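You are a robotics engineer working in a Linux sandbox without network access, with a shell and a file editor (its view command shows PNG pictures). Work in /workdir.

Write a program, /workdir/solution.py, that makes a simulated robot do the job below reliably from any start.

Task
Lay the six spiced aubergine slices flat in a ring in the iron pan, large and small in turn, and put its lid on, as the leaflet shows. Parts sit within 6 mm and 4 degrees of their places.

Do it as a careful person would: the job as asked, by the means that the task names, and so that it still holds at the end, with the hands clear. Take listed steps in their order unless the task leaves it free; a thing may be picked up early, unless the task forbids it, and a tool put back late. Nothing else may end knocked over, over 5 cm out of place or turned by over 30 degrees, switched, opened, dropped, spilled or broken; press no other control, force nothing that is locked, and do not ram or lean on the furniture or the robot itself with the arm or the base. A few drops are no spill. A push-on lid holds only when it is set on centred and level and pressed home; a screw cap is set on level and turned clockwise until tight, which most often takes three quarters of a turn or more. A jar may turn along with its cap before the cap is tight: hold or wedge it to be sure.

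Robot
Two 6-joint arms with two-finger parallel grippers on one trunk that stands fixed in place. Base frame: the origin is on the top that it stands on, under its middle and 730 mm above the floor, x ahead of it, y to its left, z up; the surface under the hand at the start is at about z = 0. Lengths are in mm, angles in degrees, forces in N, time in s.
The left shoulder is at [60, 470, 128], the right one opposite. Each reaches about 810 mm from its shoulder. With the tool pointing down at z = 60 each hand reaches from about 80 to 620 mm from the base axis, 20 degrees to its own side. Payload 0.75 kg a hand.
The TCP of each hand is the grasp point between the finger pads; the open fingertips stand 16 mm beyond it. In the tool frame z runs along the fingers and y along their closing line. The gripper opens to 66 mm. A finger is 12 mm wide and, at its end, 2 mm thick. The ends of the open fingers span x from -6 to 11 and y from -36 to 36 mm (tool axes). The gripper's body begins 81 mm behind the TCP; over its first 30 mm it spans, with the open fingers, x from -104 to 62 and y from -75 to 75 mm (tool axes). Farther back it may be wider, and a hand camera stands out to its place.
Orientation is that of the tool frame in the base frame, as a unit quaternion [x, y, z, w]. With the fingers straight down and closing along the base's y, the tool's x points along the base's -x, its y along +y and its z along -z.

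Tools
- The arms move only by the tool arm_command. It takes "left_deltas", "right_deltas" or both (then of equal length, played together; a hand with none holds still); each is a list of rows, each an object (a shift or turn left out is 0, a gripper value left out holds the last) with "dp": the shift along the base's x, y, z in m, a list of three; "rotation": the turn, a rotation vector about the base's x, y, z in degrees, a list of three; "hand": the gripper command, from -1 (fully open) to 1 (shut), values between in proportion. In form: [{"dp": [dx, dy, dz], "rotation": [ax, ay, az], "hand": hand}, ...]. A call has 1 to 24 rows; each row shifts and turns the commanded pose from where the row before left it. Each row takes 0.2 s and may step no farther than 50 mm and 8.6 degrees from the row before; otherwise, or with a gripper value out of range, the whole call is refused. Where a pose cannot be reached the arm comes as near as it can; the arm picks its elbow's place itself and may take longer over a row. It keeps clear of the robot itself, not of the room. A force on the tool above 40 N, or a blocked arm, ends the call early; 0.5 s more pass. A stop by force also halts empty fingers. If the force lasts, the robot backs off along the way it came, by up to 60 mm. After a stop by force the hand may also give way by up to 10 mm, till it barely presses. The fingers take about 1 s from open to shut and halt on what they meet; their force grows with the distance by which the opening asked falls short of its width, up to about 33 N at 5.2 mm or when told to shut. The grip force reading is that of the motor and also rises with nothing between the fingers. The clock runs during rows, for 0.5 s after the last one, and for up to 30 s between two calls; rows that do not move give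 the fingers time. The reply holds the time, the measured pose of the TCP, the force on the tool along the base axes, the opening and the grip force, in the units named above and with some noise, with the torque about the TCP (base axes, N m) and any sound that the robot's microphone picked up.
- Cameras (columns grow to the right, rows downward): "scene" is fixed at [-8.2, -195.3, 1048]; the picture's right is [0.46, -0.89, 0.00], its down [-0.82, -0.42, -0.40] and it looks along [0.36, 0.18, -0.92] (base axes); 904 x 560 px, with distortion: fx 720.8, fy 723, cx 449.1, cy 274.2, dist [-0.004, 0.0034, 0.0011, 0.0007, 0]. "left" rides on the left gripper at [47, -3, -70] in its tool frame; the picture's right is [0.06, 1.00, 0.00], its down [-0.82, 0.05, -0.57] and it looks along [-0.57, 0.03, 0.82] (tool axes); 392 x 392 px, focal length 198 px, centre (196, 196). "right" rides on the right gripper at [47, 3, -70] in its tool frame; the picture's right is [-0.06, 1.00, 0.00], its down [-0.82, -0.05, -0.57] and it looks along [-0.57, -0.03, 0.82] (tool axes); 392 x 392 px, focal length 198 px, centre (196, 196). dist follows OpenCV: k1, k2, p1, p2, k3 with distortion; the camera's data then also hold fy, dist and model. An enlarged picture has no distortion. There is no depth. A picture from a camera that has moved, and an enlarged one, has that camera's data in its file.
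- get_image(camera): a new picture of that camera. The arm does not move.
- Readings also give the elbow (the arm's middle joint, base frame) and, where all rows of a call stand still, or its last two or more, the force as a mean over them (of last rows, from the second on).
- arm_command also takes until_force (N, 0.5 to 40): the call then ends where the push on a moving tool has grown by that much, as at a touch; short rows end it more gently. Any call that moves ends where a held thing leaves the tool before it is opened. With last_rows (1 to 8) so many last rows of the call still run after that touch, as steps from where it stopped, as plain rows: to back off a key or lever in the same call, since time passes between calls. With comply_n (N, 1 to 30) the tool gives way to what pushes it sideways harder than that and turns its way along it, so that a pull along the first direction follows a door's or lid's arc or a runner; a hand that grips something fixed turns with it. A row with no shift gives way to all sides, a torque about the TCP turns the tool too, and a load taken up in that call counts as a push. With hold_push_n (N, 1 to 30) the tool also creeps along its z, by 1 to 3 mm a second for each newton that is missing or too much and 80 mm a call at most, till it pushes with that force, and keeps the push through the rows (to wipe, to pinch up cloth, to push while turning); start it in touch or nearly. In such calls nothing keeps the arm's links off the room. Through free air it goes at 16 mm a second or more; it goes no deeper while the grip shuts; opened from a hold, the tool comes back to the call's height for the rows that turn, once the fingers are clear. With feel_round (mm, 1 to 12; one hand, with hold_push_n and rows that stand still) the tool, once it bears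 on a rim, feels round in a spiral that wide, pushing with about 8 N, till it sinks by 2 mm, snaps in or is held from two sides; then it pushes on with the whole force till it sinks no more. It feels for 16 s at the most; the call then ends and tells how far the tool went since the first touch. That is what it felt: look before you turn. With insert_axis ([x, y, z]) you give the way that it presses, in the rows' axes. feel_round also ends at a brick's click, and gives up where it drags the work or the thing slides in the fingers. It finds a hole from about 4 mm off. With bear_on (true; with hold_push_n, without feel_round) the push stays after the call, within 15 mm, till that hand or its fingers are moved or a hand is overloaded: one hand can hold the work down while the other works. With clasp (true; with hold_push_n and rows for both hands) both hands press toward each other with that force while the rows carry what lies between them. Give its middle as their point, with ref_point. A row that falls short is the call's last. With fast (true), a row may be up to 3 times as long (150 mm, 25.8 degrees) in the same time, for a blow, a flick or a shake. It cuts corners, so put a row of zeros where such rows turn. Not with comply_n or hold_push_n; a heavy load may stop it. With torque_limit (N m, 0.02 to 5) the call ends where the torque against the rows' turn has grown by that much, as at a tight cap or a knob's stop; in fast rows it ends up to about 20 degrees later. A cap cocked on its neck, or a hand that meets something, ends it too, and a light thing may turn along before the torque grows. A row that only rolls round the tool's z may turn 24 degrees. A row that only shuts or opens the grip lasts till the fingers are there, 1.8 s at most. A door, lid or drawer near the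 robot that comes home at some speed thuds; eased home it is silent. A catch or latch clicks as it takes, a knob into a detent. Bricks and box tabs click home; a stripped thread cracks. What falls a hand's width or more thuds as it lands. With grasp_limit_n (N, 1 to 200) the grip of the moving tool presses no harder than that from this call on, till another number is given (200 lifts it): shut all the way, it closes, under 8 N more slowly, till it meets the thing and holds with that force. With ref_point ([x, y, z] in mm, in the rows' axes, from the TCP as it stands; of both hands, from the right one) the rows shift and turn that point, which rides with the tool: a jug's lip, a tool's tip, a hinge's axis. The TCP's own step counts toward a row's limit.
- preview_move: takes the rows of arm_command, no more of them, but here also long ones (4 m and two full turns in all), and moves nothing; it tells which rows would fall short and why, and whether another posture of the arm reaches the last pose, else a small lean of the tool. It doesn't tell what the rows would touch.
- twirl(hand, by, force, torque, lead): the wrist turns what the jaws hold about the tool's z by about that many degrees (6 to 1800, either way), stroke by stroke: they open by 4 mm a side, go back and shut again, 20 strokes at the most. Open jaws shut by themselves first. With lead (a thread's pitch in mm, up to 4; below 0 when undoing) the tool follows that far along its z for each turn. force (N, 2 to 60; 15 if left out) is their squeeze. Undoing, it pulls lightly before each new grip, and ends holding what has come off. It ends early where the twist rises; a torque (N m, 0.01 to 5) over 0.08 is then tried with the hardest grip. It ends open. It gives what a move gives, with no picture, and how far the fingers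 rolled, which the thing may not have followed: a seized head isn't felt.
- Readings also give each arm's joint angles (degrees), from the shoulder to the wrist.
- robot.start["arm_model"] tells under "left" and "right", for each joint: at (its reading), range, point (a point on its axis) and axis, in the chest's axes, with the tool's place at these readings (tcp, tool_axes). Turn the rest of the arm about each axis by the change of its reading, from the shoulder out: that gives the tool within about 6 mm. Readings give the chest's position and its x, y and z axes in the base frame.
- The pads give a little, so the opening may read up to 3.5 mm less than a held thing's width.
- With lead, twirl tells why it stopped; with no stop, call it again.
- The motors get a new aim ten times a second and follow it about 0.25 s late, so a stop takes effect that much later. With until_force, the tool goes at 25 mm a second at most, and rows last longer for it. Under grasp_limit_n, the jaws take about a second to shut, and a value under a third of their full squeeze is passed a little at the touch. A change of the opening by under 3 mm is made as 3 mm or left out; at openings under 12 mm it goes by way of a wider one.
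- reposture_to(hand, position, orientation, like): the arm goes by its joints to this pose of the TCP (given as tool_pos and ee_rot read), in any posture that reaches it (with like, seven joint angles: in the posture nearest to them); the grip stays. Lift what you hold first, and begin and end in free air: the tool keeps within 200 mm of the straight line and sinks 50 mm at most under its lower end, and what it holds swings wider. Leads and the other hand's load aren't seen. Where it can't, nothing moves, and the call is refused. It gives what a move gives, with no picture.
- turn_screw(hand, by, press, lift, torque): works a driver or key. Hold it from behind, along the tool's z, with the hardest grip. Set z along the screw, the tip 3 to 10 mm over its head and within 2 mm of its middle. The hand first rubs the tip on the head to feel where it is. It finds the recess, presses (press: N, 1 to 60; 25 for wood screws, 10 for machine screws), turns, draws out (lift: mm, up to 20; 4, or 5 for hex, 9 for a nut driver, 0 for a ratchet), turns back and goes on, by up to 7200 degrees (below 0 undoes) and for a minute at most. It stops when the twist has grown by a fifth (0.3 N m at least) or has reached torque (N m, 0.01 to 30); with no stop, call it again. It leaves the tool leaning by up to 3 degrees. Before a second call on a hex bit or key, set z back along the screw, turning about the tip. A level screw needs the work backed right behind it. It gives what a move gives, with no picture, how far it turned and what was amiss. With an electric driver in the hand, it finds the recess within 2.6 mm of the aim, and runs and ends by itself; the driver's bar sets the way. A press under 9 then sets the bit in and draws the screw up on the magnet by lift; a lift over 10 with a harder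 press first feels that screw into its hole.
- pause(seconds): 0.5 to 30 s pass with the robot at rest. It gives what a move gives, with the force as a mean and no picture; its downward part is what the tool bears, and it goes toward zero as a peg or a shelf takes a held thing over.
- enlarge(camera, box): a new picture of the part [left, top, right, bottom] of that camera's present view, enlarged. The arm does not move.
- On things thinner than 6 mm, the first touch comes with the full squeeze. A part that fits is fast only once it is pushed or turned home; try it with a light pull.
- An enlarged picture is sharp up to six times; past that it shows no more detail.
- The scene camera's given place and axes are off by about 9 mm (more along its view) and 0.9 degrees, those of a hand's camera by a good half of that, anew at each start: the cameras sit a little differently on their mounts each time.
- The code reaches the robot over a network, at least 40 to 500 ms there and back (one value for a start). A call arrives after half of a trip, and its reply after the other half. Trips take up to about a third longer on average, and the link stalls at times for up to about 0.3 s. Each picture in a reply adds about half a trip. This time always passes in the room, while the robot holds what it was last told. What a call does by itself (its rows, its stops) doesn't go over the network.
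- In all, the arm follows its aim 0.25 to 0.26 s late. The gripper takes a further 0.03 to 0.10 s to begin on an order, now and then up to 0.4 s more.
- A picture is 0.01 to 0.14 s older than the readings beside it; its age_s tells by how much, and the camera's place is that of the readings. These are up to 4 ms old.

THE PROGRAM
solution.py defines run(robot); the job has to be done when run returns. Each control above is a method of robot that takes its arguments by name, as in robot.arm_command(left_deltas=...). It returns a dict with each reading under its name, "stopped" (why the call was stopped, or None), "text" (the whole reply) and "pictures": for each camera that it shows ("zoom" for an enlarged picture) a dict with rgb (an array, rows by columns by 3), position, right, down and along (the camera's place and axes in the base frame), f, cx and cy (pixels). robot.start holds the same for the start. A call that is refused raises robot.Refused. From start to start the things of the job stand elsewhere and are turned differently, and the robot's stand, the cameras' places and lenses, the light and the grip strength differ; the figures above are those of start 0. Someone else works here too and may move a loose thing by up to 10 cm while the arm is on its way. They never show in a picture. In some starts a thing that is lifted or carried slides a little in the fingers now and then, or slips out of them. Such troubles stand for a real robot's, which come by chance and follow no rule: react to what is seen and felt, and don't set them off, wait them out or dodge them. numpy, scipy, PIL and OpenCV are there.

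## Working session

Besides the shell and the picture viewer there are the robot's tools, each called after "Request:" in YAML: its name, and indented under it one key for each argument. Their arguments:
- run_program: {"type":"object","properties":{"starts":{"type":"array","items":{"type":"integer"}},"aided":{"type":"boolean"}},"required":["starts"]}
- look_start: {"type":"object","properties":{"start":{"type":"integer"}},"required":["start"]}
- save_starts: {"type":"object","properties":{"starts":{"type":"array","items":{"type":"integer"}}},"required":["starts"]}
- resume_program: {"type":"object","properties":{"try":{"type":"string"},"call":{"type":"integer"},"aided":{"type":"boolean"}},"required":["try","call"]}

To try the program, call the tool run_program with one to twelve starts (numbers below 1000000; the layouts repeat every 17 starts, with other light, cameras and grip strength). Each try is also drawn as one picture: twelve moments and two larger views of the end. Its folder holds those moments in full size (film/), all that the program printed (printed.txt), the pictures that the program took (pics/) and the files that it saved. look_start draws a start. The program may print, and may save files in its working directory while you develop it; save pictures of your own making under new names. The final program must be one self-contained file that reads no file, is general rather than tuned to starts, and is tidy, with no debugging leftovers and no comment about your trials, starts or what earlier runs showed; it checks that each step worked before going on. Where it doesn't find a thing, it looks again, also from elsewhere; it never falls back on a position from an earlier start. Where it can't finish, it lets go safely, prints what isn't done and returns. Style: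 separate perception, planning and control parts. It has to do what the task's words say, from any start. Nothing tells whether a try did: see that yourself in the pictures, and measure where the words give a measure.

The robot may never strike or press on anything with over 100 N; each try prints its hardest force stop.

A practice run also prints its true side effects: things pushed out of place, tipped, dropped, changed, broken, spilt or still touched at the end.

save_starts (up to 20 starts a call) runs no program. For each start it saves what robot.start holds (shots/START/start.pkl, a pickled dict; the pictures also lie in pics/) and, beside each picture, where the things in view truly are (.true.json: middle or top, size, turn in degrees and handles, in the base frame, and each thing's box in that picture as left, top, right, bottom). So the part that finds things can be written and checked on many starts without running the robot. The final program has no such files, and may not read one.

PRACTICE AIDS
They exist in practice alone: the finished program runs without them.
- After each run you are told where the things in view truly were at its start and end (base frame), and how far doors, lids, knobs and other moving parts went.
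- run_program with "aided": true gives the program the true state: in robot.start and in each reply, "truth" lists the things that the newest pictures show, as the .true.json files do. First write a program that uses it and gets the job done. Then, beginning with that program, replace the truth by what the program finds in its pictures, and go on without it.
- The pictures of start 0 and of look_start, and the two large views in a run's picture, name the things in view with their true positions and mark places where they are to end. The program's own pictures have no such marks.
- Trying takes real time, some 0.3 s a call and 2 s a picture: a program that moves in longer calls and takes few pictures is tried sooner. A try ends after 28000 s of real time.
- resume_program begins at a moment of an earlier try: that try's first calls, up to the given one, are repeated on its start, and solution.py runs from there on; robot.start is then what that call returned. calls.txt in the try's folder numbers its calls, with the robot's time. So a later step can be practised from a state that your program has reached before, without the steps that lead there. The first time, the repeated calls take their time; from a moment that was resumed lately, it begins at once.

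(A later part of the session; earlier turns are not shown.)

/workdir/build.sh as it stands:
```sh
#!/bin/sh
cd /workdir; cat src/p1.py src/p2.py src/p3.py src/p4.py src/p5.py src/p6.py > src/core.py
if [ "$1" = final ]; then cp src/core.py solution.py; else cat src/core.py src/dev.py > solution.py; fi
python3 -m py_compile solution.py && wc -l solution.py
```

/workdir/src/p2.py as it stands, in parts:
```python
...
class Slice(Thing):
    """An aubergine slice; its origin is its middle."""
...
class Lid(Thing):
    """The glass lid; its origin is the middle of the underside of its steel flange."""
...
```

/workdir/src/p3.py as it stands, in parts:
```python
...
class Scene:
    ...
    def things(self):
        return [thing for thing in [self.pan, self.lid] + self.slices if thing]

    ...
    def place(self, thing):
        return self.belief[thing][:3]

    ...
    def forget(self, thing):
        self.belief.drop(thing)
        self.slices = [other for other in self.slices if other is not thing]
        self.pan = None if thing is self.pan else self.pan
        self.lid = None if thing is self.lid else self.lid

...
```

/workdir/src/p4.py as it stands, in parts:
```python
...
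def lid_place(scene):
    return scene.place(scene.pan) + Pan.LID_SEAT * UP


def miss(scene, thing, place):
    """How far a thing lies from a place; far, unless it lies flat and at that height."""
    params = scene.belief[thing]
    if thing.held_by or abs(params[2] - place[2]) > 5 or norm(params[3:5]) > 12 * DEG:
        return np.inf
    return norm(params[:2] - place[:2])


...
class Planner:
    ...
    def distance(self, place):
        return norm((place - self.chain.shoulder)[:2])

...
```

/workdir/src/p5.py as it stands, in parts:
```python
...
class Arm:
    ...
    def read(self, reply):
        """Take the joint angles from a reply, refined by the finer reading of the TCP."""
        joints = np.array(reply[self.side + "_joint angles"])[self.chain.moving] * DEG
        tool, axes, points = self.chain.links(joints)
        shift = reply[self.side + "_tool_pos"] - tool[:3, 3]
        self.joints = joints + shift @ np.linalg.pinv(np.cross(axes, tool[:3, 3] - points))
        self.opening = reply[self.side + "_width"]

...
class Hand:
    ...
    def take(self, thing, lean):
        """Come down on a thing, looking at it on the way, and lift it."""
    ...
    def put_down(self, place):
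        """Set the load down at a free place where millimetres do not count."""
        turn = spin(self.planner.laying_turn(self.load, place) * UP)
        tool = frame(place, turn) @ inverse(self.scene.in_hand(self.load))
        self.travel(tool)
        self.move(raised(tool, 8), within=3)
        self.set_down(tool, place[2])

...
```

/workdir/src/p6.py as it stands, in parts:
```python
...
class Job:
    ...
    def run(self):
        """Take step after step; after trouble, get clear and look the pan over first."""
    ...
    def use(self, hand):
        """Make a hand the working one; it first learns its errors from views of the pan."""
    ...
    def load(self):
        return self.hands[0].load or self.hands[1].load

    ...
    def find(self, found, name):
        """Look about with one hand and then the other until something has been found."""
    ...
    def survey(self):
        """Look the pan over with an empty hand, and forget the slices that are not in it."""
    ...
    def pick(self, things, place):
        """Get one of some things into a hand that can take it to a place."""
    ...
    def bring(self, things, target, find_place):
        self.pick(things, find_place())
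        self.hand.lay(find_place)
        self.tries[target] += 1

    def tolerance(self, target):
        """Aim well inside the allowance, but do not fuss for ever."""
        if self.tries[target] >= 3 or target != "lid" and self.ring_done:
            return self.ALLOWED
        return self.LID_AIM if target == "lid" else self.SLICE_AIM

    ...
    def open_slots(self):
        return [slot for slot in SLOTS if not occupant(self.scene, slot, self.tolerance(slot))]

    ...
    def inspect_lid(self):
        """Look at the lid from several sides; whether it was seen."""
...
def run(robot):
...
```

```bash
cd /workdir; cat src/p4.py src/p5.py
```

```text
# ---------------------------------------------------------------------------
# Planning
# ---------------------------------------------------------------------------

RING_RADIUS = 64.0

# How a kind of thing is handled: where it is pinched above its origin, the
# grip force, and how high the hand comes in. Taking and laying go in stages:
# after a look, the hand goes to a height above the end, to within a distance.
Handling = namedtuple("Handling", "pinch_height force hover taking laying")
HANDLING = {Slice: Handling(2.0, 4.0, 70.0, ((22, 1.8), (0, 1.8)), ((26, 1.8), (4, 1.3))),
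            Lid: Handling(38.0, 200.0, 70.0, ((32, 3.0), (0, 1.5)), ((20, 2.0), (11, 1.5)))}

Slot = namedtuple("Slot", "size bearing")
SLOTS = ([Slot("large", k * 120 * DEG) for k in range(3)]
         + [Slot("small", (k * 120 + 60) * DEG) for k in range(3)])


def slot_place(scene, slot):
    local = spin(slot.bearing * UP) @ [RING_RADIUS, 0, Slice.HALF_HEIGHT]
    return transform(scene.pose(scene.pan), local)


def lid_place(scene):
    return scene.place(scene.pan) + Pan.LID_SEAT * UP


def miss(scene, thing, place):
    """How far a thing lies from a place; far, unless it lies flat and at that height."""
    params = scene.belief[thing]
    if thing.held_by or abs(params[2] - place[2]) > 5 or norm(params[3:5]) > 12 * DEG:
        return np.inf
    return norm(params[:2] - place[:2])


def occupant(scene, slot, tolerance):
    """The slice that fills a slot, or None."""
    place = slot_place(scene, slot)
    return next((thing for thing in scene.slices
                 if thing.size == slot.size and miss(scene, thing, place) < tolerance), None)


def obstructed(scene, thing, place):
    """Whether another slice lies where a slice is to go."""
    return isinstance(thing, Slice) and any(
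        norm((scene.place(other) - place)[:2]) < other.radius + thing.radius + 1
        for other in scene.slices if other is not thing and not other.held_by)


def free_slots(scene, slots, thing):
    """Those of some slots that suit a slice and that no other one is in the way of."""
    return [slot for slot in slots
            if slot.size == thing.size and not obstructed(scene, thing, slot_place(scene, slot))]


def confirmed(scene, thing):
    """Whether the last picture bore out where a thing is.

    From close by, too little shows of the pan and of a lid on it; then the
    slices in their slots stand in for them.
    """
    if thing is scene.pan or thing is scene.lid and thing.on_pan:
        placed = [occupant(scene, slot, 8.0) for slot in SLOTS]
        return thing.in_view or sum(other.in_view for other in placed if other) >= 2
    return thing.in_view


def gripped_width(thing):
    return 2 * (thing.radius if isinstance(thing, Slice) else Lid.KNOB_RADIUS)


def taking_opening(scene, thing):
    """Wide where there is room, narrow between the slices in the pan."""
    return min(FULL_OPENING, gripped_width(thing) + (8 if thing in scene.contents() else 20))


def leaving_opening(thing):
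    return gripped_width(thing) + (6 if isinstance(thing, Slice) else 20)


def gripper_points(opening):
    """Points on the fingers, the camera and the gripper's body, in the tool frame."""
    fingers = [(x, side * (opening / 2 + y), 16 - back)
               for back in (0, 4, 8, 13, 20, 28, 36, 45, 55, 68, 82)
               for x in np.linspace(-2 - 0.36 * back, 8 + 0.21 * back, 3)
               for y in (0, 2 + 0.43 * back) for side in (-1, 1)]
    camera = [(47 + x, y, -59) for x in (-11, 0, 11) for y in (-13, 0, 13)]
    body = [(x, y, -81) for x in np.linspace(-104, 62, 9) for y in np.linspace(-75, 75, 9)]
    return np.array(fingers + camera + body)


class Planner:
    """Chooses poses for one hand that it reaches with ease and that leave room round it."""

    PINCH = np.array([3.0, 0.0, 10.0])
    LEANS = np.array([0, 9, 17, 25]) * DEG
    JOINT_MARGIN = np.array([10, 10, 33, 10, 10, 10]) * DEG
    WANTED_ROOM = 9.0

    def __init__(self, scene, side):
        self.scene, self.side, self.chain = scene, side, scene.errors[side].chain

    def bearing(self, place):
        return np.arctan2(*(place - self.chain.shoulder)[1::-1])

    def distance(self, place):
        return norm((place - self.chain.shoulder)[:2])

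    def posture_cost(self, tool):
        joints = self.scene.joints_for(self.side, tool, self.chain.home)
        if joints is None:
            return np.inf
        margin = np.abs(joints[:, None] - self.chain.limits).min(axis=1)
        elbow = self.chain.links(joints)[2][2]
        jutting = SIDES[self.side] * (elbow - self.chain.shoulder)[1]
        if (margin < 0.55 * self.JOINT_MARGIN).any() or jutting > 40 or joints[4] < 15 * DEG:
            return np.inf
        cramped = np.maximum(self.JOINT_MARGIN - margin, 0) / (4 * DEG)
        return ((cramped ** 2).sum() + (max(jutting - 10, 0) / 8) ** 2
                + (joints[5] / (50 * DEG)) ** 2 + (joints[3] / (25 * DEG)) ** 2)

    def crowding_cost(self, tool, opening, thing=None):
        points = transform(tool, gripper_points(opening))
        room = self.scene.clearance(points, but=[thing]).min()
        if room < -2:
            return np.inf
        return (max(self.WANTED_ROOM - room, 0) ** 2 / 2
                + (max(points[:, 0].max() - FARTHEST_AHEAD + 15, 0) / 10) ** 2)

    def cost(self, tool, opening, thing):
        """The cost of a pose at a thing, together with that of coming in from above."""
        cost = self.crowding_cost(tool, opening, thing)
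        for height in (HANDLING[type(thing)].hover * 0.8, 0):
            if cost < np.inf:
                cost += self.posture_cost(raised(tool, height)) / 2
        return cost

    def grip(self, thing, heading, lean):
        """The tool's pose in a thing's frame when it is pinched."""
        pinch = HANDLING[type(thing)].pinch_height * UP
        return frame(pinch, tool_axes(heading, lean)) @ frame(-self.PINCH)

    def best_grip(self, thing, pose, opening, lean):
        """(cost, grip) for a thing that lies at a pose."""
        grips = [self.grip(thing, self.bearing(pose[:3, 3]) + turn * DEG, lean)
                 for turn in range(-90, 91, 10)]
        return min(((self.cost(pose @ grip, opening, thing), grip) for grip in grips),
                   key=lambda option: option[0])

    def taking(self, thing, lean):
        return self.best_grip(thing, self.scene.pose(thing), taking_opening(self.scene, thing), lean)

    def transfer(self, things, place):
        """Which of some alike things to take to a place and with what lean, or None.

        A thing stays level only if the hand leans the same at both ends.
        """
        options = []
        for lean in self.LEANS:
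            laying = self.best_grip(things[0], frame(place), leaving_opening(things[0]), lean)[0]
            options += [(laying + self.taking(thing, lean)[0] + (lean / (15 * DEG)) ** 2, thing, lean)
                        for thing in things if laying < np.inf]
        cost, thing, lean = min(options, key=lambda option: option[0], default=(np.inf, None, 0))
        return (thing, lean) if cost < np.inf else None

    def laying_turn(self, thing, place):
        """By how much to turn a held thing about the vertical to set it down at a place."""
        grip = inverse(self.scene.in_hand(thing))
        heading = np.arctan2(-grip[0, 1], grip[1, 1])
        turns = self.bearing(place) - heading + np.arange(-90, 91, 5) * DEG
        costs = [self.cost(frame(place, spin(turn * UP)) @ grip, leaving_opening(thing), thing)
                 for turn in turns]
        if min(costs) == np.inf:
            raise Trouble("there is no room to set it down")
        return turns[np.argmin(costs)]

    def viewpoint(self, place, distance, turn):
        """A pose from which the camera sees a place just above the fingertips, or None."""
        sight = np.array([-np.sin(23 * DEG), 0, np.cos(23 * DEG)])
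        aim = self.scene.errors[self.side].mount[:3, 3] + distance * sight
        options = []
        for lean in (0, 12, 24, -12, -24):
            for aside in (0, -20, 20, -45, 45):
                axes = tool_axes(self.bearing(place) + turn + aside * DEG, lean * DEG)
                tool = frame(place - axes @ aim, axes)
                cost = self.posture_cost(tool) + self.crowding_cost(tool, FULL_OPENING)
                options.append((cost + (lean / 12) ** 2 + (aside / 12) ** 2, tool))
        cost, tool = min(options, key=lambda option: option[0])
        return tool if cost < np.inf else None

    def rest(self, turn=0.0):
        """A pose above the hand's own end of the table."""
        place = self.chain.shoulder * [1, 0.85, 0] + [330, 0, 210]
        return frame(place, tool_axes(self.bearing(place) + turn, 0))


# ---------------------------------------------------------------------------
# Control
# ---------------------------------------------------------------------------

class Arm:
    """Drives one soft arm to given joint readings.

    Each joint trails its command by its friction and by a sag that depends on
    posture and load, so the command leads by as much. The sag is learnt from
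    where each move ends.
    """

    FRICTION = np.array([0.3, 0.6, 0.3, 0.1, 0.1, 0.25]) * DEG
    MOST_ROWS, ROW_TURN, LEAD_STEP = 24, 6 * DEG, 0.45 * DEG

    def __init__(self, robot, side, chain):
        self.robot, self.side, self.chain = robot, side, chain
        self.sag, self.way, self.lead = np.zeros(6), np.zeros(6), np.zeros(6)
        self.read(robot.start)
        self.command = None

    def read(self, reply):
        """Take the joint angles from a reply, refined by the finer reading of the TCP."""
        joints = np.array(reply[self.side + "_joint angles"])[self.chain.moving] * DEG
        tool, axes, points = self.chain.links(joints)
        shift = reply[self.side + "_tool_pos"] - tool[:3, 3]
        self.joints = joints + shift @ np.linalg.pinv(np.cross(axes, tool[:3, 3] - points))
        self.opening = reply[self.side + "_width"]

    def take_over(self):
        """Command the present pose outright, so that rows count from a known pose."""
        self.command, like = self.chain.pose(self.joints), np.zeros(7)
        like[self.chain.moving] = self.joints / DEG
        self.read(self.robot.reposture_to(
            hand=self.side, position=self.command[:3, 3].tolist(), like=like.tolist(),
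            orientation=Rotation.from_matrix(self.command[:3, :3]).as_quat().tolist()))

    def send(self, rows, **options):
        for first in range(0, len(rows), self.MOST_ROWS):
            part = {self.side + "_deltas": rows[first:first + self.MOST_ROWS]}
            reply = self.robot.arm_command(**part, **options)
            self.read(reply)
            if reply["stopped"] or "out of reach" in reply["text"]:
                self.command, self.lead = self.chain.pose(self.joints), np.zeros(6)
                raise Trouble(reply["stopped"] or "the arm fell short")

    def follow(self, commands):
        rows = []
        for joints in commands:
            pose = self.chain.pose(joints)
            shift, turn = gap_between(self.command, pose)
            count = int(max(norm(shift) / 48, norm(turn) / (8.3 * DEG))) + 1
            rows += [{"dp": (shift / count / 1000).tolist(),
                      "rotation": (turn / count / DEG).tolist()}] * count
            self.command = pose
        self.send(rows)

    def line_to(self, goal, row_length):
        """Joint angles along the straight line to a goal, easing in and out."""
        start = self.chain.pose(self.joints)
        shift, turn = gap_between(start, self.chain.pose(goal))
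        count = int(1.5 * max(norm(shift) / row_length, norm(turn) / self.ROW_TURN)) + 1
        path = [self.joints]
        for share in np.arange(1, count + 1) / count:
            share = share ** 2 * (3 - 2 * share)
            pose = frame(start[:3, 3] + share * shift, spin(share * turn) @ start[:3, :3])
            path.append(self.chain.solve(pose, path[-1]))
            if path[-1] is None:
                raise Trouble("the way there is out of reach")

    def glide(self, goal, row_length, learn=True):
        if self.command is None:
            self.take_over()
        path, commands = self.line_to(goal, row_length), []
        path = np.vstack([path] + [path[-1:]] * 2)
        for step, joints in zip(np.diff(path, axis=0), path[1:]):
            self.way = np.where(np.abs(step) > 0.04 * DEG, np.sign(step), self.way)
            change = self.sag + self.way * self.FRICTION - self.lead
            self.lead = self.lead + np.clip(change, -self.LEAD_STEP, self.LEAD_STEP)
            commands.append(joints + self.lead)
        self.follow(commands)
        if learn:
            sag = commands[-1] - self.joints - self.way * self.FRICTION
            self.sag = self.sag + 0.65 * np.clip(sag - self.sag, -2 * DEG, 2 * DEG)

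    def off_by(self, goal):
        """The TCP's distance from a goal, with height counting for less."""
        return norm((self.chain.pose(goal) - self.chain.pose(self.joints))[:3, 3] * [1, 1, 0.65])

    def set_opening(self, opening, force=200.0):
        hand = float(np.clip(1 - 2 * opening / FULL_OPENING, -1, 1))
        self.send([{"hand": hand}] + [{"dp": [0, 0, 0]}] * 2, grasp_limit_n=force)


class Hand:
    """One arm with its gripper and camera, moved by where things truly are."""

    # Fingertips and loads cross the table above this height.
    CLEAR_HEIGHT = 82.0
    QUICK, GENTLE = 36.0, 14.0

    def __init__(self, robot, arm, scene):
        self.robot, self.arm, self.scene, self.side = robot, arm, scene, arm.side
        self.planner = Planner(scene, arm.side)
        self.load, self.empty_sag = None, arm.sag

    def tool(self):
        return self.scene.tool(self.side, self.arm.joints)

    def shoot(self):
        return self.robot.get_image(camera=self.side)["pictures"][self.side]

    def calibrate(self):
        """Find the camera's place, with other ground behind the fingers if they show badly."""
        errors = self.scene.errors[self.side]
        for turn in (0, 35, -35):
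            if errors.mount_match < 0.92:
                self.travel(self.planner.rest(turn * DEG * SIDES[self.side]))
                errors.calibrate(Picture(self.shoot()), self.arm.opening)

    def look(self):
        self.scene.observe(self.side, self.shoot(), self.arm.joints, self.arm.opening)

    def look_at(self, place, distance=300.0, turn=0.0):
        tool = self.planner.viewpoint(np.asarray(place, float), distance, turn)
        if tool is not None:
            self.travel(tool)
            if not self.load and self.arm.opening < FULL_OPENING - 2:
                self.arm.set_opening(FULL_OPENING)
            self.look()

    def move(self, tool, within=np.inf, pace=GENTLE, learn=True):
        """Go straight to a pose, and correct until the tool is that near to it."""
        goal = self.scene.joints_for(self.side, tool, self.arm.joints)
        if goal is None:
            raise Trouble("a pose is out of reach")
        for _ in range(5):
            self.arm.glide(goal, pace, learn)
            if self.arm.off_by(goal) < within:
                return
        if self.arm.off_by(goal) > within + 5:
            raise Trouble("the hand does not get there")

    def lowest_point(self, tool):
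        lowest = transform(tool, gripper_points(self.arm.opening))[:, 2].min()
        if self.load:
            below = Slice.HALF_HEIGHT if isinstance(self.load, Slice) else Lid.LIP
            lowest = min(lowest, (tool @ self.scene.in_hand(self.load))[2, 3] - below)
        return lowest

    def cleared(self, tool):
        """A pose, raised if need be so that all it carries is above the things."""
        return raised(tool, max(self.CLEAR_HEIGHT - self.lowest_point(tool), 0))

    def rise(self):
        if self.lowest_point(self.tool()) < self.CLEAR_HEIGHT - 3:
            self.move(self.cleared(self.tool()), within=6)

    def travel(self, tool):
        self.rise()
        self.move(self.cleared(tool), pace=self.QUICK)

    def holds(self):
        return self.load is not None and abs(self.arm.opening - gripped_width(self.load)) < 9

    def take(self, thing, lean):
        """Come down on a thing, looking at it on the way, and lift it."""
        scene, handling = self.scene, HANDLING[type(thing)]
        cost, grip = self.planner.taking(thing, lean)
        if cost == np.inf:
            raise Trouble("there is no room to grip it")
        self.travel(raised(scene.pose(thing) @ grip, handling.hover))
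        self.arm.set_opening(taking_opening(scene, thing))
        planned = scene.place(thing)
        for height, within in handling.taking:
            self.look()
            if thing not in scene.things() or not confirmed(scene, thing):
                scene.forget(thing)
                raise Trouble("it is no longer there")
            if norm(scene.place(thing) - planned) > 15:
                raise Trouble("it has been moved")
            self.move(raised(scene.pose(thing) @ grip, height), within)
        self.arm.set_opening(0, handling.force)
        scene.attach(thing, self.side, self.arm.joints)
        self.load, self.empty_sag = thing, self.arm.sag
        if not self.holds():
            raise Trouble("the fingers missed it")
        self.rise()

    def lay(self, find_place):
        """Set the load down at a place in or on the pan, looking at both on the way."""
        scene, thing = self.scene, self.load
        handling, planned = HANDLING[type(thing)], find_place()
        turn = spin(self.planner.laying_turn(thing, planned) * UP)

        def above(height):
            return frame(find_place() + height * UP, turn) @ inverse(scene.in_hand(thing))

        self.travel(above(handling.laying[0][0]))
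        for stage, (height, within) in enumerate(handling.laying):
            self.look()
            if not self.holds():
                raise Trouble("it slipped out")
            if stage == 0 and not confirmed(scene, scene.pan) or norm(find_place() - planned) > 15:
                raise Trouble("the pan is not where it was")
            if obstructed(scene, thing, find_place()):
                raise Trouble("its place is taken")
            self.move(above(height), within)
        self.set_down(above(0), find_place()[2])

    def set_down(self, tool, height):
        """Lower the load the last bit, let it take its own weight, and let go."""
        thing = self.load
        self.move(raised(tool, -1), learn=False)
        if isinstance(thing, Lid):
            self.arm.sag = self.empty_sag
            self.arm.glide(self.arm.joints, self.GENTLE, learn=False)
        joints = self.arm.joints
        self.arm.set_opening(leaving_opening(thing), HANDLING[type(thing)].force)
        self.scene.detach(thing, joints, height)
        self.load = None
        self.move(raised(self.tool(), 25))
        self.rise()

    def recover(self):
        """After trouble: note a lost load, and get clear of the things."""
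        if self.load and not self.holds():
            self.scene.forget(self.load)
            self.arm.set_opening(gripped_width(self.load) + 6)
            self.load, self.arm.sag = None, self.empty_sag
        self.rise()

    def put_down(self, place):
        """Set the load down at a free place where millimetres do not count."""
        turn = spin(self.planner.laying_turn(self.load, place) * UP)
        tool = frame(place, turn) @ inverse(self.scene.in_hand(self.load))
        self.travel(tool)
        self.move(raised(tool, 8), within=3)
        self.set_down(tool, place[2])

    def put_back(self):
        """Return the load, if there is one, to where it was taken from."""
        if self.holds():
            self.put_down(self.scene.place(self.load))

    def retire(self):
        """Leave the middle of the table to the other hand; a load stays low."""
        rest = self.planner.rest()
        if self.load:
            self.travel(frame(rest[:3, 3] * [1, 0.9, 0], self.tool()[:3, :3]))
        elif SIDES[self.side] * (rest - self.tool())[1, 3] > 20 or self.tool()[2, 3] < 150:
            self.travel(rest)
```

```bash
cd /workdir; cat src/p6.py src/dev.py src/faults.py; ls runs | tail -40
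```

```text
# ---------------------------------------------------------------------------
# The job
# ---------------------------------------------------------------------------

class Job:
    """Large slices, small slices, lid: each step is checked and redone if need be."""

    # Spots that the hands look at in turn, with y counted toward the hand's own side.
    MIDDLE_SPOTS = [(350, 30), (350, 170), (350, -110), (230, 30), (450, 30)]
    SIDE_SPOTS = [(350, 280), (290, 330), (430, 220), (230, 170), (450, 400), (350, 30),
                  (220, 30), (350, -110), (350, 480)]
    SLICE_AIM, LID_AIM, ALLOWED = 3.7, 4.5, 5.5
    MOST_STEPS, MOST_TROUBLES = 45, 12

    def __init__(self, robot):
        start, arms, errors = robot.start, {}, {}
        for side in SIDES:
            chain = Chain(start["arm_model"][side], np.array(start["chest position"]))
            picture = Picture(start["pictures"][side])
            arms[side] = Arm(robot, side, chain)
            errors[side] = ArmErrors(chain, chain.tool, picture.read_camera)
            errors[side].calibrate(picture, arms[side].opening)
        self.scene = Scene(errors)
        self.hands = [Hand(robot, arms[side], self.scene) for side in SIDES]
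        self.hand, self.acquainted = self.hands[0], []
        self.tries = dict.fromkeys(SLOTS + ["lid"], 0)
        self.ring_done = self.lid_done = False
        self.lid_home = None

    def run(self):
        """Take step after step; after trouble, get clear and look the pan over first."""
        troubles, troubled = 0, False
        for _ in range(self.MOST_STEPS):
            try:
                if troubled:
                    self.hand.recover()
                    self.survey()
                    troubled = False
                if self.ring_done:
                    self.lid_step()
                else:
                    self.ring_step()
            except Trouble as trouble:
                print("Trouble:", trouble)
                troubles, troubled = troubles + 1, True
            if self.lid_done or troubles > self.MOST_TROUBLES:
                return

    def finish(self):
        for hand in sorted(self.hands, key=lambda hand: hand is not self.hand):
            for action in (hand.recover, hand.put_back, hand.retire):
                try:
                    action()
                except Trouble as trouble:
                    print("While clearing the hands:", trouble)
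        parts = {"the ring of slices": self.ring_done, "the lid": self.lid_done}
        undone = [name for name, done in parts.items() if not done]
        print("Not done: " + " and ".join(undone) if undone else "Done.")

    # Finding things

    def use(self, hand):
        """Make a hand the working one; it first learns its errors from views of the pan."""
        if hand is not self.hand or not self.acquainted:
            self.other(hand).retire()
        self.hand = hand
        if hand not in self.acquainted:
            hand.calibrate()
            self.find_pan()
            for distance, turn in ((280, -35), (230, 35)):
                self.look_at(self.scene.pan, distance, turn)
            self.acquainted.append(hand)

    def other(self, hand):
        return next(other for other in self.hands if other is not hand)

    def load(self):
        return self.hands[0].load or self.hands[1].load

    def look_at(self, thing, distance=300, turn=0):
        self.hand.look_at(self.scene.place(thing), distance, turn * DEG)

    def search(self, spots, found):
        for x, y in spots:
            self.hand.look_at([x, y * SIDES[self.hand.side], BOARD_TOP])
            if found():
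                return True
        return False

    def find(self, found, name):
        """Look about with one hand and then the other until something has been found."""
        if found():
            return
        for hand in (self.hand, self.other(self.hand)):
            self.use(hand)
            if self.search(self.SIDE_SPOTS, found):
                return
        raise Trouble(name + " is not to be seen")

    def find_pan(self):
        scene = self.scene

        def seen():
            return scene.pan is not None and scene.pan.in_view

        if scene.pan:
            self.look_at(scene.pan)
        if not (seen() or self.search(self.MIDDLE_SPOTS, seen)):
            raise Trouble("the pan is not to be seen")
        for turn in (50, -50, 20, -20, 80, -80):
            if scene.pan.handles_found:
                return
            self.look_at(scene.pan, 300, turn)
        raise Trouble("the pan's handles are not to be seen")

    def survey(self):
        """Look the pan over with an empty hand, and forget the slices that are not in it."""
        scene = self.scene
        self.use(self.other(self.hand) if self.hand.load else self.hand)
        scene.pan.handles_found &= scene.pan.covered
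        self.find_pan()
        unseen = set(scene.contents())
        for turn in (-30, 30):
            self.look_at(scene.pan, 230, turn)
            unseen = {thing for thing in unseen if not thing.in_view}
        if not scene.pan.covered:
            for thing in unseen:
                scene.forget(thing)

    # Moving things

    def pick(self, things, place):
        """Get one of some things into a hand that can take it to a place."""
        if self.load():
            return self.use(next(hand for hand in self.hands if hand.load))
        start = self.scene.place(things[0])
        for hand in sorted(self.hands, key=lambda hand: hand.planner.distance(start)
                           - 150 * (hand is self.hand)):
            plan = hand.planner.transfer(things, place)
            if plan:
                self.use(hand)
                return hand.take(*plan)
        raise Trouble("neither hand can take it there")

    def bring(self, things, target, find_place):
        self.pick(things, find_place())
        self.hand.lay(find_place)
        self.tries[target] += 1

    def tolerance(self, target):
        """Aim well inside the allowance, but do not fuss for ever."""
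        if self.tries[target] >= 3 or target != "lid" and self.ring_done:
            return self.ALLOWED
        return self.LID_AIM if target == "lid" else self.SLICE_AIM

    # The ring

    def open_slots(self):
        return [slot for slot in SLOTS if not occupant(self.scene, slot, self.tolerance(slot))]

    def loose_slices(self, size=None):
        placed = [occupant(self.scene, slot, self.tolerance(slot)) for slot in SLOTS]
        return [thing for thing in self.scene.slices
                if thing not in placed and size in (None, thing.size)]

    def next_slices(self):
        """The slices to choose from: one that is held, or astray in the pan, goes first."""
        scene = self.scene
        if self.load():
            return [self.load()]
        astray = [thing for thing in self.loose_slices() if thing in scene.contents()
                  and free_slots(scene, self.open_slots(), thing)]
        if astray:
            return [max(astray, key=lambda thing: scene.place(thing)[2])]
        size = self.open_slots()[0].size
        self.find(lambda: self.loose_slices(size), "a " + size + " slice")
        return self.loose_slices(size)

    def ring_step(self):
        """Lay one slice, or see that the whole ring is right."""
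        scene = self.scene
        self.use(self.hand)
        if not scene.pan.handles_found or not self.open_slots():
            self.survey()
            self.ring_done = not self.open_slots()
            return
        if len(scene.slices) < SLICE_COUNT and not self.load():
            self.search(self.SIDE_SPOTS, lambda: len(scene.slices) >= SLICE_COUNT)
            if not self.open_slots():
                return
        things = self.next_slices()
        slots = free_slots(scene, self.open_slots(), things[0])
        if not slots:
            if self.load():
                self.pick(things, None)
                self.hand.put_back()
            raise Trouble("no place is free for it")
        if things[0] in scene.contents():
            slot = min(slots, key=lambda s: norm(slot_place(scene, s) - scene.place(things[0])))
        else:
            slot = max(slots, key=lambda s: self.hands[0].planner.distance(slot_place(scene, s)))
        self.bring(things, slot, lambda: slot_place(scene, slot))
        self.hand.look()

    # The lid

    def inspect_lid(self):
        """Look at the lid from several sides; whether it was seen."""
        sights = 0
        for turn in (-25, 25, 0):
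            self.look_at(self.scene.lid, 260, turn)
            sights += self.scene.lid.in_view
            if sights > self.scene.lid.on_pan:
                break
        return sights > 0

    def reopen_ring(self):
        """Go back to the ring, with the lid out of the way."""
        scene = self.scene
        if scene.pan.covered:
            self.pick([scene.lid], self.lid_home)
            self.hand.put_down(self.lid_home)
        self.ring_done = False
        self.survey()

    def lid_step(self):
        """Put the lid on, or see that it sits right over a ring that is still right."""
        scene = self.scene
        if not scene.lid_wanted:
            self.use(self.other(self.hand))
            scene.lid_wanted = True
        self.find(lambda: scene.lid, "the lid")
        if not self.load():
            if not self.inspect_lid():
                return scene.forget(scene.lid)
            if self.lid_home is None:
                self.lid_home = scene.place(scene.lid)
            if self.open_slots():
                self.survey()
            if self.open_slots():
                return self.reopen_ring()
            self.lid_done = miss(scene, scene.lid, lid_place(scene)) < self.tolerance("lid")
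        if not self.lid_done:
            self.bring([scene.lid], "lid", lambda: lid_place(scene))


def run(robot):
    job = Job(robot)
    try:
        job.run()
    except robot.Refused as refusal:
        print("The robot refused a call:", refusal)
    finally:
        job.finish()


# DEV ONLY
import pickle, traceback, time as _time
np.set_printoptions(suppress=True, precision=1, linewidth=220)
EV = []; _S = {}
def _wrap(cls, name, before=None, after=None):
    f = getattr(cls, name)
    def g(self, *a, **k):
        b = before(self, *a, **k) if before else None
        try:
            return f(self, *a, **k)
        finally:
            if after: after(self, b, *a, **k)
    setattr(cls, name, g)
_LINES = []
def _p(*a): _LINES.append(' '.join(str(x) for x in a))
def _nm(t): return getattr(t, 'size', type(t).__name__)[:3]
_SG = []
_wrap(View, 'fuse', lambda self, s: _SG.extend(s))
def _obs_b(self, side, shot, joints, opening):
    _SG.clear(); EV.append(('observe', side, shot, joints, opening, self.lid_wanted, _S.get('truth'))); return self.tool(side, joints)
def _obs_a(self, b, side, shot, joints, opening):
    t = self.tool(side, joints); h = [x for x in self.things() if x.held_by]
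    _p('  pic', sum(e[0] == 'observe' for e in EV) - 1, 't=%.0f' % _S['t'], side[0], t[:3, 3], 'd', t[:3, 3] - b[:3, 3], 'n=%d' % len(self.slices), ' '.join('%s:%.2f/%.2f' % (_nm(s.thing), s.seen, s.match) for s in _SG),
       *(['held', self.in_hand(h[0])[:3, 3], self.belief[h[0]][3:5] / DEG] if h else []))
_wrap(Scene, 'observe', _obs_b, _obs_a)
_wrap(ArmErrors, 'calibrate', None, lambda self, b, pic, op: (EV.append(('mount', self.chain.shoulder[1] > 0, self.mount)), _p('MOUNT %.2f' % self.mount_match, (inverse(self.read_mount) @ self.mount)[:3, 3])))
_wrap(Scene, 'attach', lambda self, t, side, j: EV.append(('attach', self.place(t), isinstance(t, Lid), side, j)))
_wrap(Scene, 'observe', lambda *a: _S.update(obs=True), lambda *a: _S.update(obs=False))
_wrap(Scene, 'forget', lambda self, t: (not _S.get('obs')) and t in self.belief.index and EV.append(('forget', type(t).__name__, self.place(t))))
_wrap(Scene, 'detach', lambda self, t, j, h: EV.append(('detach', j, h)))
_wrap(Arm, 'glide', lambda self, *a, **k: (self.joints, np.array([self.sag, self.sag]), self.off_by(a[0])),
      lambda self, b, goal, *a, **k: (EV.append(('glide', self.side, b[0], goal, b[1], self.joints)), _S.setdefault('g', []).append('%.0f>%.1f' % (b[2], self.off_by(goal)))))
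def _mv(self, b, *a, **k): _p('    move', ' '.join(_S.pop('g', [])))
_wrap(Hand, 'move', None, _mv)
_wrap(Hand, 'take', lambda self, t, lean: _p('TAKE', _nm(t), self.scene.belief[t] / [1, 1, 1, DEG, DEG, DEG, 1], 'lean', round(lean / DEG), 'cost %.1f' % self.planner.taking(t, lean)[0]), lambda self, b, *a: _p('  width', self.arm.opening))
def _rep(sc):
    if sc.pan:
        _p('  EST', [round(float(min([miss(sc, t, slot_place(sc, s)) for t in sc.slices] + [99])), 1) for s in SLOTS], 'pan', sc.belief[sc.pan][[0, 1, 5]] / [1, 1, DEG], *(['lid', sc.place(sc.lid) - lid_place(sc), sc.belief[sc.lid][3:5] / DEG] if sc.lid else []))
_wrap(Job, 'bring', None, lambda self, b, *a: _rep(self.scene))
_wrap(Job, 'finish', lambda self: _rep(self.scene))
class _R:
    def __init__(s, r): s.r = r; s.start = r.start; s.Refused = r.Refused
    def __getattr__(s, n):
        def f(**k):
            r = getattr(s.r, n)(**k); _S['t'] = r.get('time_s', _S.get('t', 0)); _S['truth'] = r.get('truth', _S.get('truth')); _S['n'] = _S.get('n', 0) + 1
            if n == 'arm_command':
                EV.append(('call', k, {a: b for a, b in r.items() if a != 'truth'}))
                for l in r['text'].split('\n'):
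                    if not l.startswith(('left_', 'right_', 'time_s', 'chest', 'hardest', 'stops so', 'left joints', 'right joints')): _p('  !!', _S['n'], l[:200])
            return r
        return f
def _score(truth):
    pan=next(t for t in truth if t['name']=='iron pan'); c=np.array(pan['centre'][:2]); out=[]
    for size,off in (('large',0),('small',60)):
        for k in range(3):
            a=np.radians(pan['yaw']+off+120*k); p=c+64*np.array([np.cos(a),np.sin(a)])
            out.append(min([np.linalg.norm(np.array(t['centre'][:2])-p)+(50 if abs(t['centre'][2]-25)>2 or t.get('tilt',0)>3 else 0) for t in truth if t['name'].startswith(size)]+[99]))
    lid=[t for t in truth if 'lid' in t['name']]
    return np.array(out),(np.array(lid[0]['centre'])-pan['centre']-[0,0,50],lid[0].get('tilt')) if lid else None
_run = run
_print = print
def print(*a): _p('>>', *a); _print(*a)
def run(robot):
    EV.clear(); _LINES.clear(); _S.clear(); _S['t'] = 0
    EV.append(('start', dict(robot.start)))
    try: _run(_R(robot))
    except Exception: _print(traceback.format_exc()[-1200:])
    try: _print('TRUE', *_score(_S['truth']))
    except Exception: pass
    _print('takes', sum(l.startswith('TAKE') for l in _LINES), 'warn', sum('!!' in l for l in _LINES), *[l for l in _LINES if 'EST' in l][-1:])
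    open('dev.txt', 'w').write('\n'.join(_LINES) + '\n'); pickle.dump(EV, open('ev.pkl', 'wb'))

# DEV ONLY: faults
PLANS = %PLANS%
_F = {}
def _fault_init(start):
    key = int(abs(start['right_tool_pos'][0]) * 10 + abs(start['left_tool_pos'][1]) * 1000)
    _F.clear(); _F.update(rng=np.random.default_rng(key), lays={'Slice': 0, 'Lid': 0}, takes={'Slice': 0, 'Lid': 0}, plan=PLANS)
def _dir(r): a = _F['rng'].uniform(0, 2 * np.pi); return np.array([np.cos(a), np.sin(a)]) * _F['rng'].uniform(*r)
_lay = Hand.lay
def _lay2(self, find_place):
    kind = type(self.load).__name__; n = _F['lays'][kind]; _F['lays'][kind] += 1
    f = _F['plan'].get(('lay', kind, n))
    if f and f[0] == 'drop':
        _F['drop'] = (_F['rng'].uniform(*f[1]), self.arm); print('FAULT drop', kind, round(_F['drop'][0], 2))
    if f and f[0] == 'mislay':
        d = np.r_[_dir(f[1]), 0]; print('FAULT mislay', kind, d)
        return _lay(self, lambda: find_place() + d)
    if f and f[0] == 'pan':
        d = _dir(f[1]); a = _F['rng'].uniform(-20, 20) * DEG; sc = self.scene; c = sc.place(sc.pan); print('FAULT pan', d, round(a / DEG))
        for t in [sc.pan] + list(sc.contents()):
            i = sc.belief.index[t]; sc.belief.mean[i[:2]] = (spin(a * UP) @ (sc.place(t) - c) + c)[:2] + d
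        sc.belief.mean[sc.belief.index[sc.pan][5]] += a
    return _lay(self, find_place)
Hand.lay = _lay2
_take = Hand.take
def _take2(self, thing, lean):
    kind = type(thing).__name__; n = _F['takes'][kind]; _F['takes'][kind] += 1
    f = _F['plan'].get(('take', kind, n)); sc = self.scene
    if f:
        d = _dir(f[1]); print('FAULT', f[0], kind, d)
        for t in ([thing] if f[0] == 'one' else [t for t in sc.slices if t not in sc.contents()]):
            sc.belief.mean[sc.belief.index[t][:2]] += d
    return _take(self, thing, lean)
Hand.take = _take2
_send = Arm.send
def _send2(self, rows, **o):
    if 'drop' in _F and len(rows) > 9 and sum(norm(np.array(r.get('dp', [0, 0, 0])[:2])) for r in rows) > 0.06:
        share, arm = _F.pop('drop'); way = np.cumsum([norm(np.array(r['dp'])) for r in rows])
        k = max(int(np.searchsorted(way, share * way[-1])) - 2, 0)
        rows = [dict(r) for r in rows[:k + 3]]; rows[k]['hand'] = -1.0
        _send(self, rows); _send(self, [{'hand': 1.0}] + [{'dp': [0, 0, 0]}] * 2)
        self.command = None; self.lead = np.zeros(6)
        raise Trouble('fake slip')
    return _send(self, rows, **o)
Arm.send = _send2
_run1 = run
def run(robot):
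    _fault_init(robot.start); _run1(robot)
012_start6
013_start10
013_start3
013_start5
013_start7
013_start8
013_start9
014_start101
014_start102
014_start11
014_start12
014_start13
014_start14
014_start15
014_start16
016_start11
016_start13
016_start2
016_start6
017_start0
017_start1
017_start3
017_start4
018_start5
019_start0
019_start1
019_start3
019_start4
020_start0
020_start1
020_start4
020_start5
020_start7
020_start8
021_start0
021_start1
021_start4
021_start7
021_start8
021_start9
```

```bash
cd /workdir/tmp; cat lidall.py; cat pan.py; time python3 lidall.py '016*' 2>&1 | tail -60
```

```text
from replay import *
import glob,time
def truth(e,name): return next((t for t in e[6] or [] if name in t['name']),None)
for d in sorted(sum([glob.glob('/workdir/runs/'+a) for a in sys.argv[1:]],[])):
    run=d.split('/')[-1]; out=[]; st={}
    def cb(k,sc,e,sg):
        tl,tp=truth(e,'lid') or st.get('l'),truth(e,'iron pan') or st.get('p'); st['l'],st['p']=tl,tp
        if not sc.lid_wanted or sc.lid and sc.lid.held_by: return
        s=[s for s in sg if s.thing is sc.lid]
        if s:
            c=transform(sc.pose(sc.lid),[0,0,23])-sc.place(sc.pan)-(np.array(tl['centre'])-tp['centre']+[0,0,22])
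            out.append('%d:%s%.2f%s'%(k,'P' if sc.lid.on_pan else '',s[0].match,'' if norm(c)<6 else '!%.0f'%norm(c)))
        else: out.append('%d:-'%k)
    t=time.time(); replay(run,cb); print(run,*out,'%.0fs'%(time.time()-t),flush=True)
from replay import *
import glob
def truth(e,name): return next((t for t in e[6] or [] if name in t['name']),None)
for d in sorted(sum([glob.glob('/workdir/runs/'+a) for a in sys.argv[1:]],[])):
    run=d.split('/')[-1]; st={}; out=[]; lids=[]
    def rel(sc): return sc.place(sc.pan)-np.mean([sc.place(t) for t in st['ref']],axis=0)
    def pre(k,sc,e):
        st['pan']=sc.pan; st['ref']=[t for t in sc.slices if not t.held_by]
        st['b']={t:sc.place(t)-sc.place(sc.pan) for t in st['ref']} if sc.pan else {}
    def cb(k,sc,e,sg):
        if k>3 and sc.pan is not st['pan']: out.append(f'{k}:NEWPAN')
        elif k>3:
            d=[norm((sc.place(t)-sc.place(sc.pan)-b)[:2]) for t,b in st['b'].items() if t in sc.slices]
            if d and np.median(d)>2.5: out.append('%d:jump%.0f(%s)'%(k,np.median(d),' '.join('%.2f/%.2f'%(s.seen,s.match) for s in sg if s.thing is sc.pan)))
        if len(sc.slices)!=6 and k>3: out.append(f'{k}:n={len(sc.slices)}')
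        for s in sg:
            if s.thing is sc.lid and sc.lid.on_pan and len(lids)<3:
                tl,tp=truth(e,'lid'),truth(e,'iron pan'); lids.append('%.2f %s'%(s.match,(sc.place(sc.lid)-lid_place(sc)-(np.array(tl['centre'])-tp['centre']-[0,0,50]))[:2]))
    replay(run,cb,pre,stop=62); print(run,*out[:6],'| lid',*lids,flush=True)
016_start11 39:0.98 40:0.98 41:0.94 42:0.97 43:- 44:0.99 45:0.95 46:0.94 47:0.99 50:P0.83 51:P0.87 8s
016_start13 39:0.88!8 40:0.96!8 41:0.89!9 42:0.98!9 45:P0.64 46:P0.82 7s
016_start2 39:0.92 40:0.96 41:0.86 42:0.99 45:P0.84 46:P0.77 7s
016_start6 39:0.94 40:0.98 41:0.92 42:0.85 45:P0.81 46:P0.78 7s
real	0m29.605s
user	0m38.994s
sys	0m0.591s
```

```bash
cd /workdir/tmp; time python3 lidall.py '01[1-4]*' 2>&1 | tail -60
```

```text
011_start0 40:0.95 41:0.97 42:0.95 43:0.99 46:- 47:P0.87 7s
012_start1 39:0.93 40:0.97 41:0.96 42:0.99 45:- 46:P0.86 47:0.84 48:0.83 51:0.77 52:0.85 8s
012_start2 50:0.93 51:0.98 52:0.95 53:0.98 56:- 57:P0.78 58:- 59:- 60:- 61:P0.74 62:- 63:P0.79 64:P0.81 65:- 66:- 67:- 68:- 69:- 70:P0.72 71:- 72:P0.90 73:P0.91 74:- 75:- 76:P0.91 77:P0.88 78:- 79:P0.87 80:P0.92 81:P0.93 82:P0.90 83:P0.88 84:P0.86 85:P0.92 86:P0.90 87:- 88:- 89:P0.94 90:- 91:P0.90 92:P0.90 93:- 94:- 95:P0.89 96:- 97:P0.92 98:P0.88 99:- 100:- 101:P0.91 102:- 103:P0.93 104:P0.88 105:- 106:- 107:P0.89 108:- 109:P0.91 110:P0.88 111:- 112:- 113:P0.89 114:- 115:P0.92 116:P0.90 117:- 118:0.82 119:0.85 120:0.84 121:0.82 122:0.76 123:- 124:0.77 125:0.89 126:0.82 25s
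012_start4 39:0.93!6 40:0.91!7 41:0.97!7 42:1.00!7 45:- 46:P0.85 7s
012_start6 39:0.97 40:0.99 41:0.91 42:0.86 45:- 46:P0.76 47:- 48:- 49:- 50:P0.64 51:- 52:P0.79 53:P0.71 54:- 55:- 56:- 57:- 58:- 59:- 60:- 61:P0.76 62:P0.80 63:P0.92 64:- 65:P0.85 66:P0.81 67:- 68:- 69:- 70:- 71:P0.63 72:- 73:P0.80 74:P0.83 75:P0.95 76:- 77:- 78:- 79:- 80:P0.64 81:- 82:P0.76 83:P0.77 84:- 85:- 86:P0.62 87:- 88:- 89:- 90:P0.70 91:- 92:P0.74 93:P0.76 94:- 95:- 96:- 97:- 98:- 99:- 100:- 101:P0.81 102:P0.83 103:P0.96 104:- 105:P0.83 106:P0.81 107:- 108:- 109:- 110:- 111:P0.67 112:- 113:P0.82 114:P0.86 115:P0.94 116:- 117:- 118:- 119:- 120:P0.65 121:- 122:P0.76 123:P0.78 124:- 125:- 126:P0.72 127:- 128:- 129:- 130:P0.73 131:- 132:P0.75 133:P0.74 134:- 135:- 136:- 137:- 138:- 139:P0.65 140:- 141:P0.82 142:P0.83 143:P0.91 144:- 145:P0.83 146:P0.83 147:- 148:- 149:- 150:- 151:P0.63 152:- 153:P0.83 154:P0.82 155:P0.94 156:- 157:- 158:- 159:- 160:P0.74 161:- 162:P0.78 163:P0.79 164:- 165:- 166:P0.78 167:- 168:- 169:- 170:P0.72 171:- 172:P0.79 173:P0.75 174:- 175:- 176:- 177:- 178:- 179:P0.62 180:- 181:P0.82 182:P0.84 183:P0.95 184:- 185:P0.85 186:P0.81 187:- 188:- 189:- 190:- 191:P0.65 192:- 193:P0.85 194:P0.84 195:P0.95 196:- 197:- 198:- 199:- 200:P0.73 201:- 202:P0.79 203:P0.76 204:- 205:- 206:P0.77 207:- 208:- 209:- 210:P0.68 211:- 212:P0.80 213:P0.78 214:- 215:- 216:- 217:- 218:- 219:P0.65 220:- 221:P0.84 222:P0.84 223:P0.95 224:- 52s
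013_start10 40:0.91!17 41:0.88!16 42:0.93!14 43:0.99!14 46:P0.63 47:P0.75 9s
013_start3 39:0.99 40:0.99 41:0.97 42:1.00 45:P0.86 46:P0.78 8s
013_start5 39:0.92 40:0.93 41:0.97 42:1.00 45:P0.89 46:P0.77 9s
013_start7 40:0.93!7 41:0.99 42:0.97!6 43:1.00 46:P0.72 47:P0.80 48:P0.80 9s
013_start8 39:0.95 40:0.97 41:0.96 42:1.00 45:P0.98 46:P0.89 9s
013_start9 39:1.00 40:0.99 41:0.93 42:0.85 45:P0.83 46:P0.77 9s
014_start101 47:0.93!8 48:0.99!7 49:0.95!7 50:1.00!7 53:P0.86 54:P0.85 10s
014_start102 39:0.95 40:0.95 41:0.85 42:0.97 45:0.75 46:P0.75 9s
014_start11 39:0.98 40:0.97 41:0.87 42:0.97 45:P0.81 46:P0.90 47:- 48:P0.64 49:P0.85 50:P0.79 51:P0.86 52:- 53:P0.64 54:P0.87 55:P0.84 56:- 57:P0.63 58:P0.88 59:P0.81 60:- 61:P0.68 62:P0.89 63:P0.79 64:- 65:P0.66 66:P0.87 67:P0.83 68:- 69:P0.65 70:P0.91 71:P0.83 72:- 73:P0.63 74:P0.88 75:P0.83 76:- 77:P0.65 78:P0.89 79:P0.83 80:- 21s
014_start12 39:0.92 40:0.97 41:0.85 42:0.98 45:P0.87 46:P0.72 9s
014_start13 41:0.90!11 42:0.97!11 43:0.91!11 44:0.98!11 45:- 46:0.89!10 47:0.94!10 48:0.90!11 49:0.98!11 50:- 51:0.89!10 52:0.97!10 53:0.88!11 54:0.99!11 57:P0.70 58:P0.81 59:P0.86 60:- 61:P0.85 62:P0.81 63:P0.82 64:- 65:P0.80 66:P0.81 67:P0.81 68:- 69:P0.81 70:P0.79 71:P0.83 72:- 73:P0.79 74:P0.80 75:P0.82 76:- 77:P0.80 78:P0.80 79:P0.84 80:- 81:P0.84 82:P0.80 83:P0.81 84:- 20s
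014_start14 39:0.98!7 40:0.96!7 41:0.94 42:0.82 45:P0.86 46:P0.77 9s
014_start15 39:0.92 40:0.98 41:0.90 42:0.81 45:P0.90 46:P0.79 9s
014_start16 44:0.93!9 45:0.99!7 46:0.85!7 47:0.78!7 50:P0.83 51:P0.78 11s
real	4m12.301s
user	5m24.933s
sys	0m2.203s
```

```bash
cd /workdir; python3 - <<'P'
import re
p='src/p6.py'; s=open(p).read()
s=s.replace('''        self.lid_home = None

''','''        self.lid_home, self.lid_was_lifted = None, False

''')
s=s.replace('''        if self.load():
            return self.use(next(hand for hand in self.hands if hand.load))
        start = self.scene.place(things[0])
''','''        if self.load():
            self.use_loaded_hand()
            return
        start = self.scene.place(things[0])
''')
s=s.replace('''                self.use(hand)
                return hand.take(*plan)
''','''                self.use(hand)
                hand.take(*plan)
                return
''')
s=s.replace('''    def other(self, hand):
''','''    def use_loaded_hand(self):
        self.use(next(hand for hand in self.hands if hand.load))

    def other(self, hand):
''')
s=s.replace('''                self.pick(things, None)
''','''                self.use_loaded_hand()
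''')
old=s[s.index('    def reopen_ring(self):'):s.index('def run(robot):')]
new='''    def ring_is_disturbed(self):
        """Whether a slice has left its place; the lid comes off for that only once."""
        if not self.open_slots() or self.scene.pan.covered and self.lid_was_lifted:
            return False
        self.survey()
        return bool(self.open_slots())

    def reopen_ring(self):
        """Go back to the ring, with the lid out of the way."""
        scene = self.scene
        if scene.lid and scene.pan.covered:
            self.pick([scene.lid], self.lid_home)
            self.hand.put_down(self.lid_home)
            self.lid_was_lifted = True
        self.ring_done = False
        self.survey()

    def lid_step(self):
        """Put the lid on, or see that it sits right over a ring that is still right."""
        scene = self.scene
        if not scene.lid_wanted:
            self.use(self.other(self.hand))
            scene.lid_wanted = True
        self.find(lambda: scene.lid, "the lid")
        if not self.load():
            if not self.inspect_lid():
                scene.forget(scene.lid)
                return
            if self.lid_home is None:
                self.lid_home = scene.place(scene.lid)
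            if self.ring_is_disturbed():
                self.reopen_ring()
                return
            self.lid_done = miss(scene, scene.lid, lid_place(scene)) < self.tolerance("lid")
        if not self.lid_done:
            self.bring([scene.lid], "lid", lambda: lid_place(scene))


'''
s=s.replace(old,new); open(p,'w').write(s)
p='src/p5.py'; s=open(p).read()
s=s.replace('''            below = Slice.HALF_HEIGHT if isinstance(self.load, Slice) else Lid.LIP
''','''            below = HANDLING[type(self.load)].overhang
''')
open(p,'w').write(s)
p='src/p4.py'; s=open(p).read()
old=s[s.index('# How a kind of thing is handled'):s.index('Slot = namedtuple')]
new='''# How a kind of thing is handled: where it is pinched above its origin, how far
# it may hang below its origin, the grip force, and how high the hand comes in.
# Taking and laying go in stages: after a look, the hand goes to a height above
# the end, to within a distance.
Handling = namedtuple("Handling", "pinch_height overhang force hover taking laying")
HANDLING = {
    Slice: Handling(2.0, 9.0, 4.0, 70.0, ((22, 1.8), (0, 1.8)), ((26, 1.8), (4, 1.3))),
    Lid: Handling(38.0, 13.0, 200.0, 70.0, ((32, 3.0), (0, 1.5)), ((20, 2.0), (11, 1.5))),
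}

'''
s=s.replace(old,new); open(p,'w').write(s)
P
./build.sh
```

```text
1818 solution.py
```

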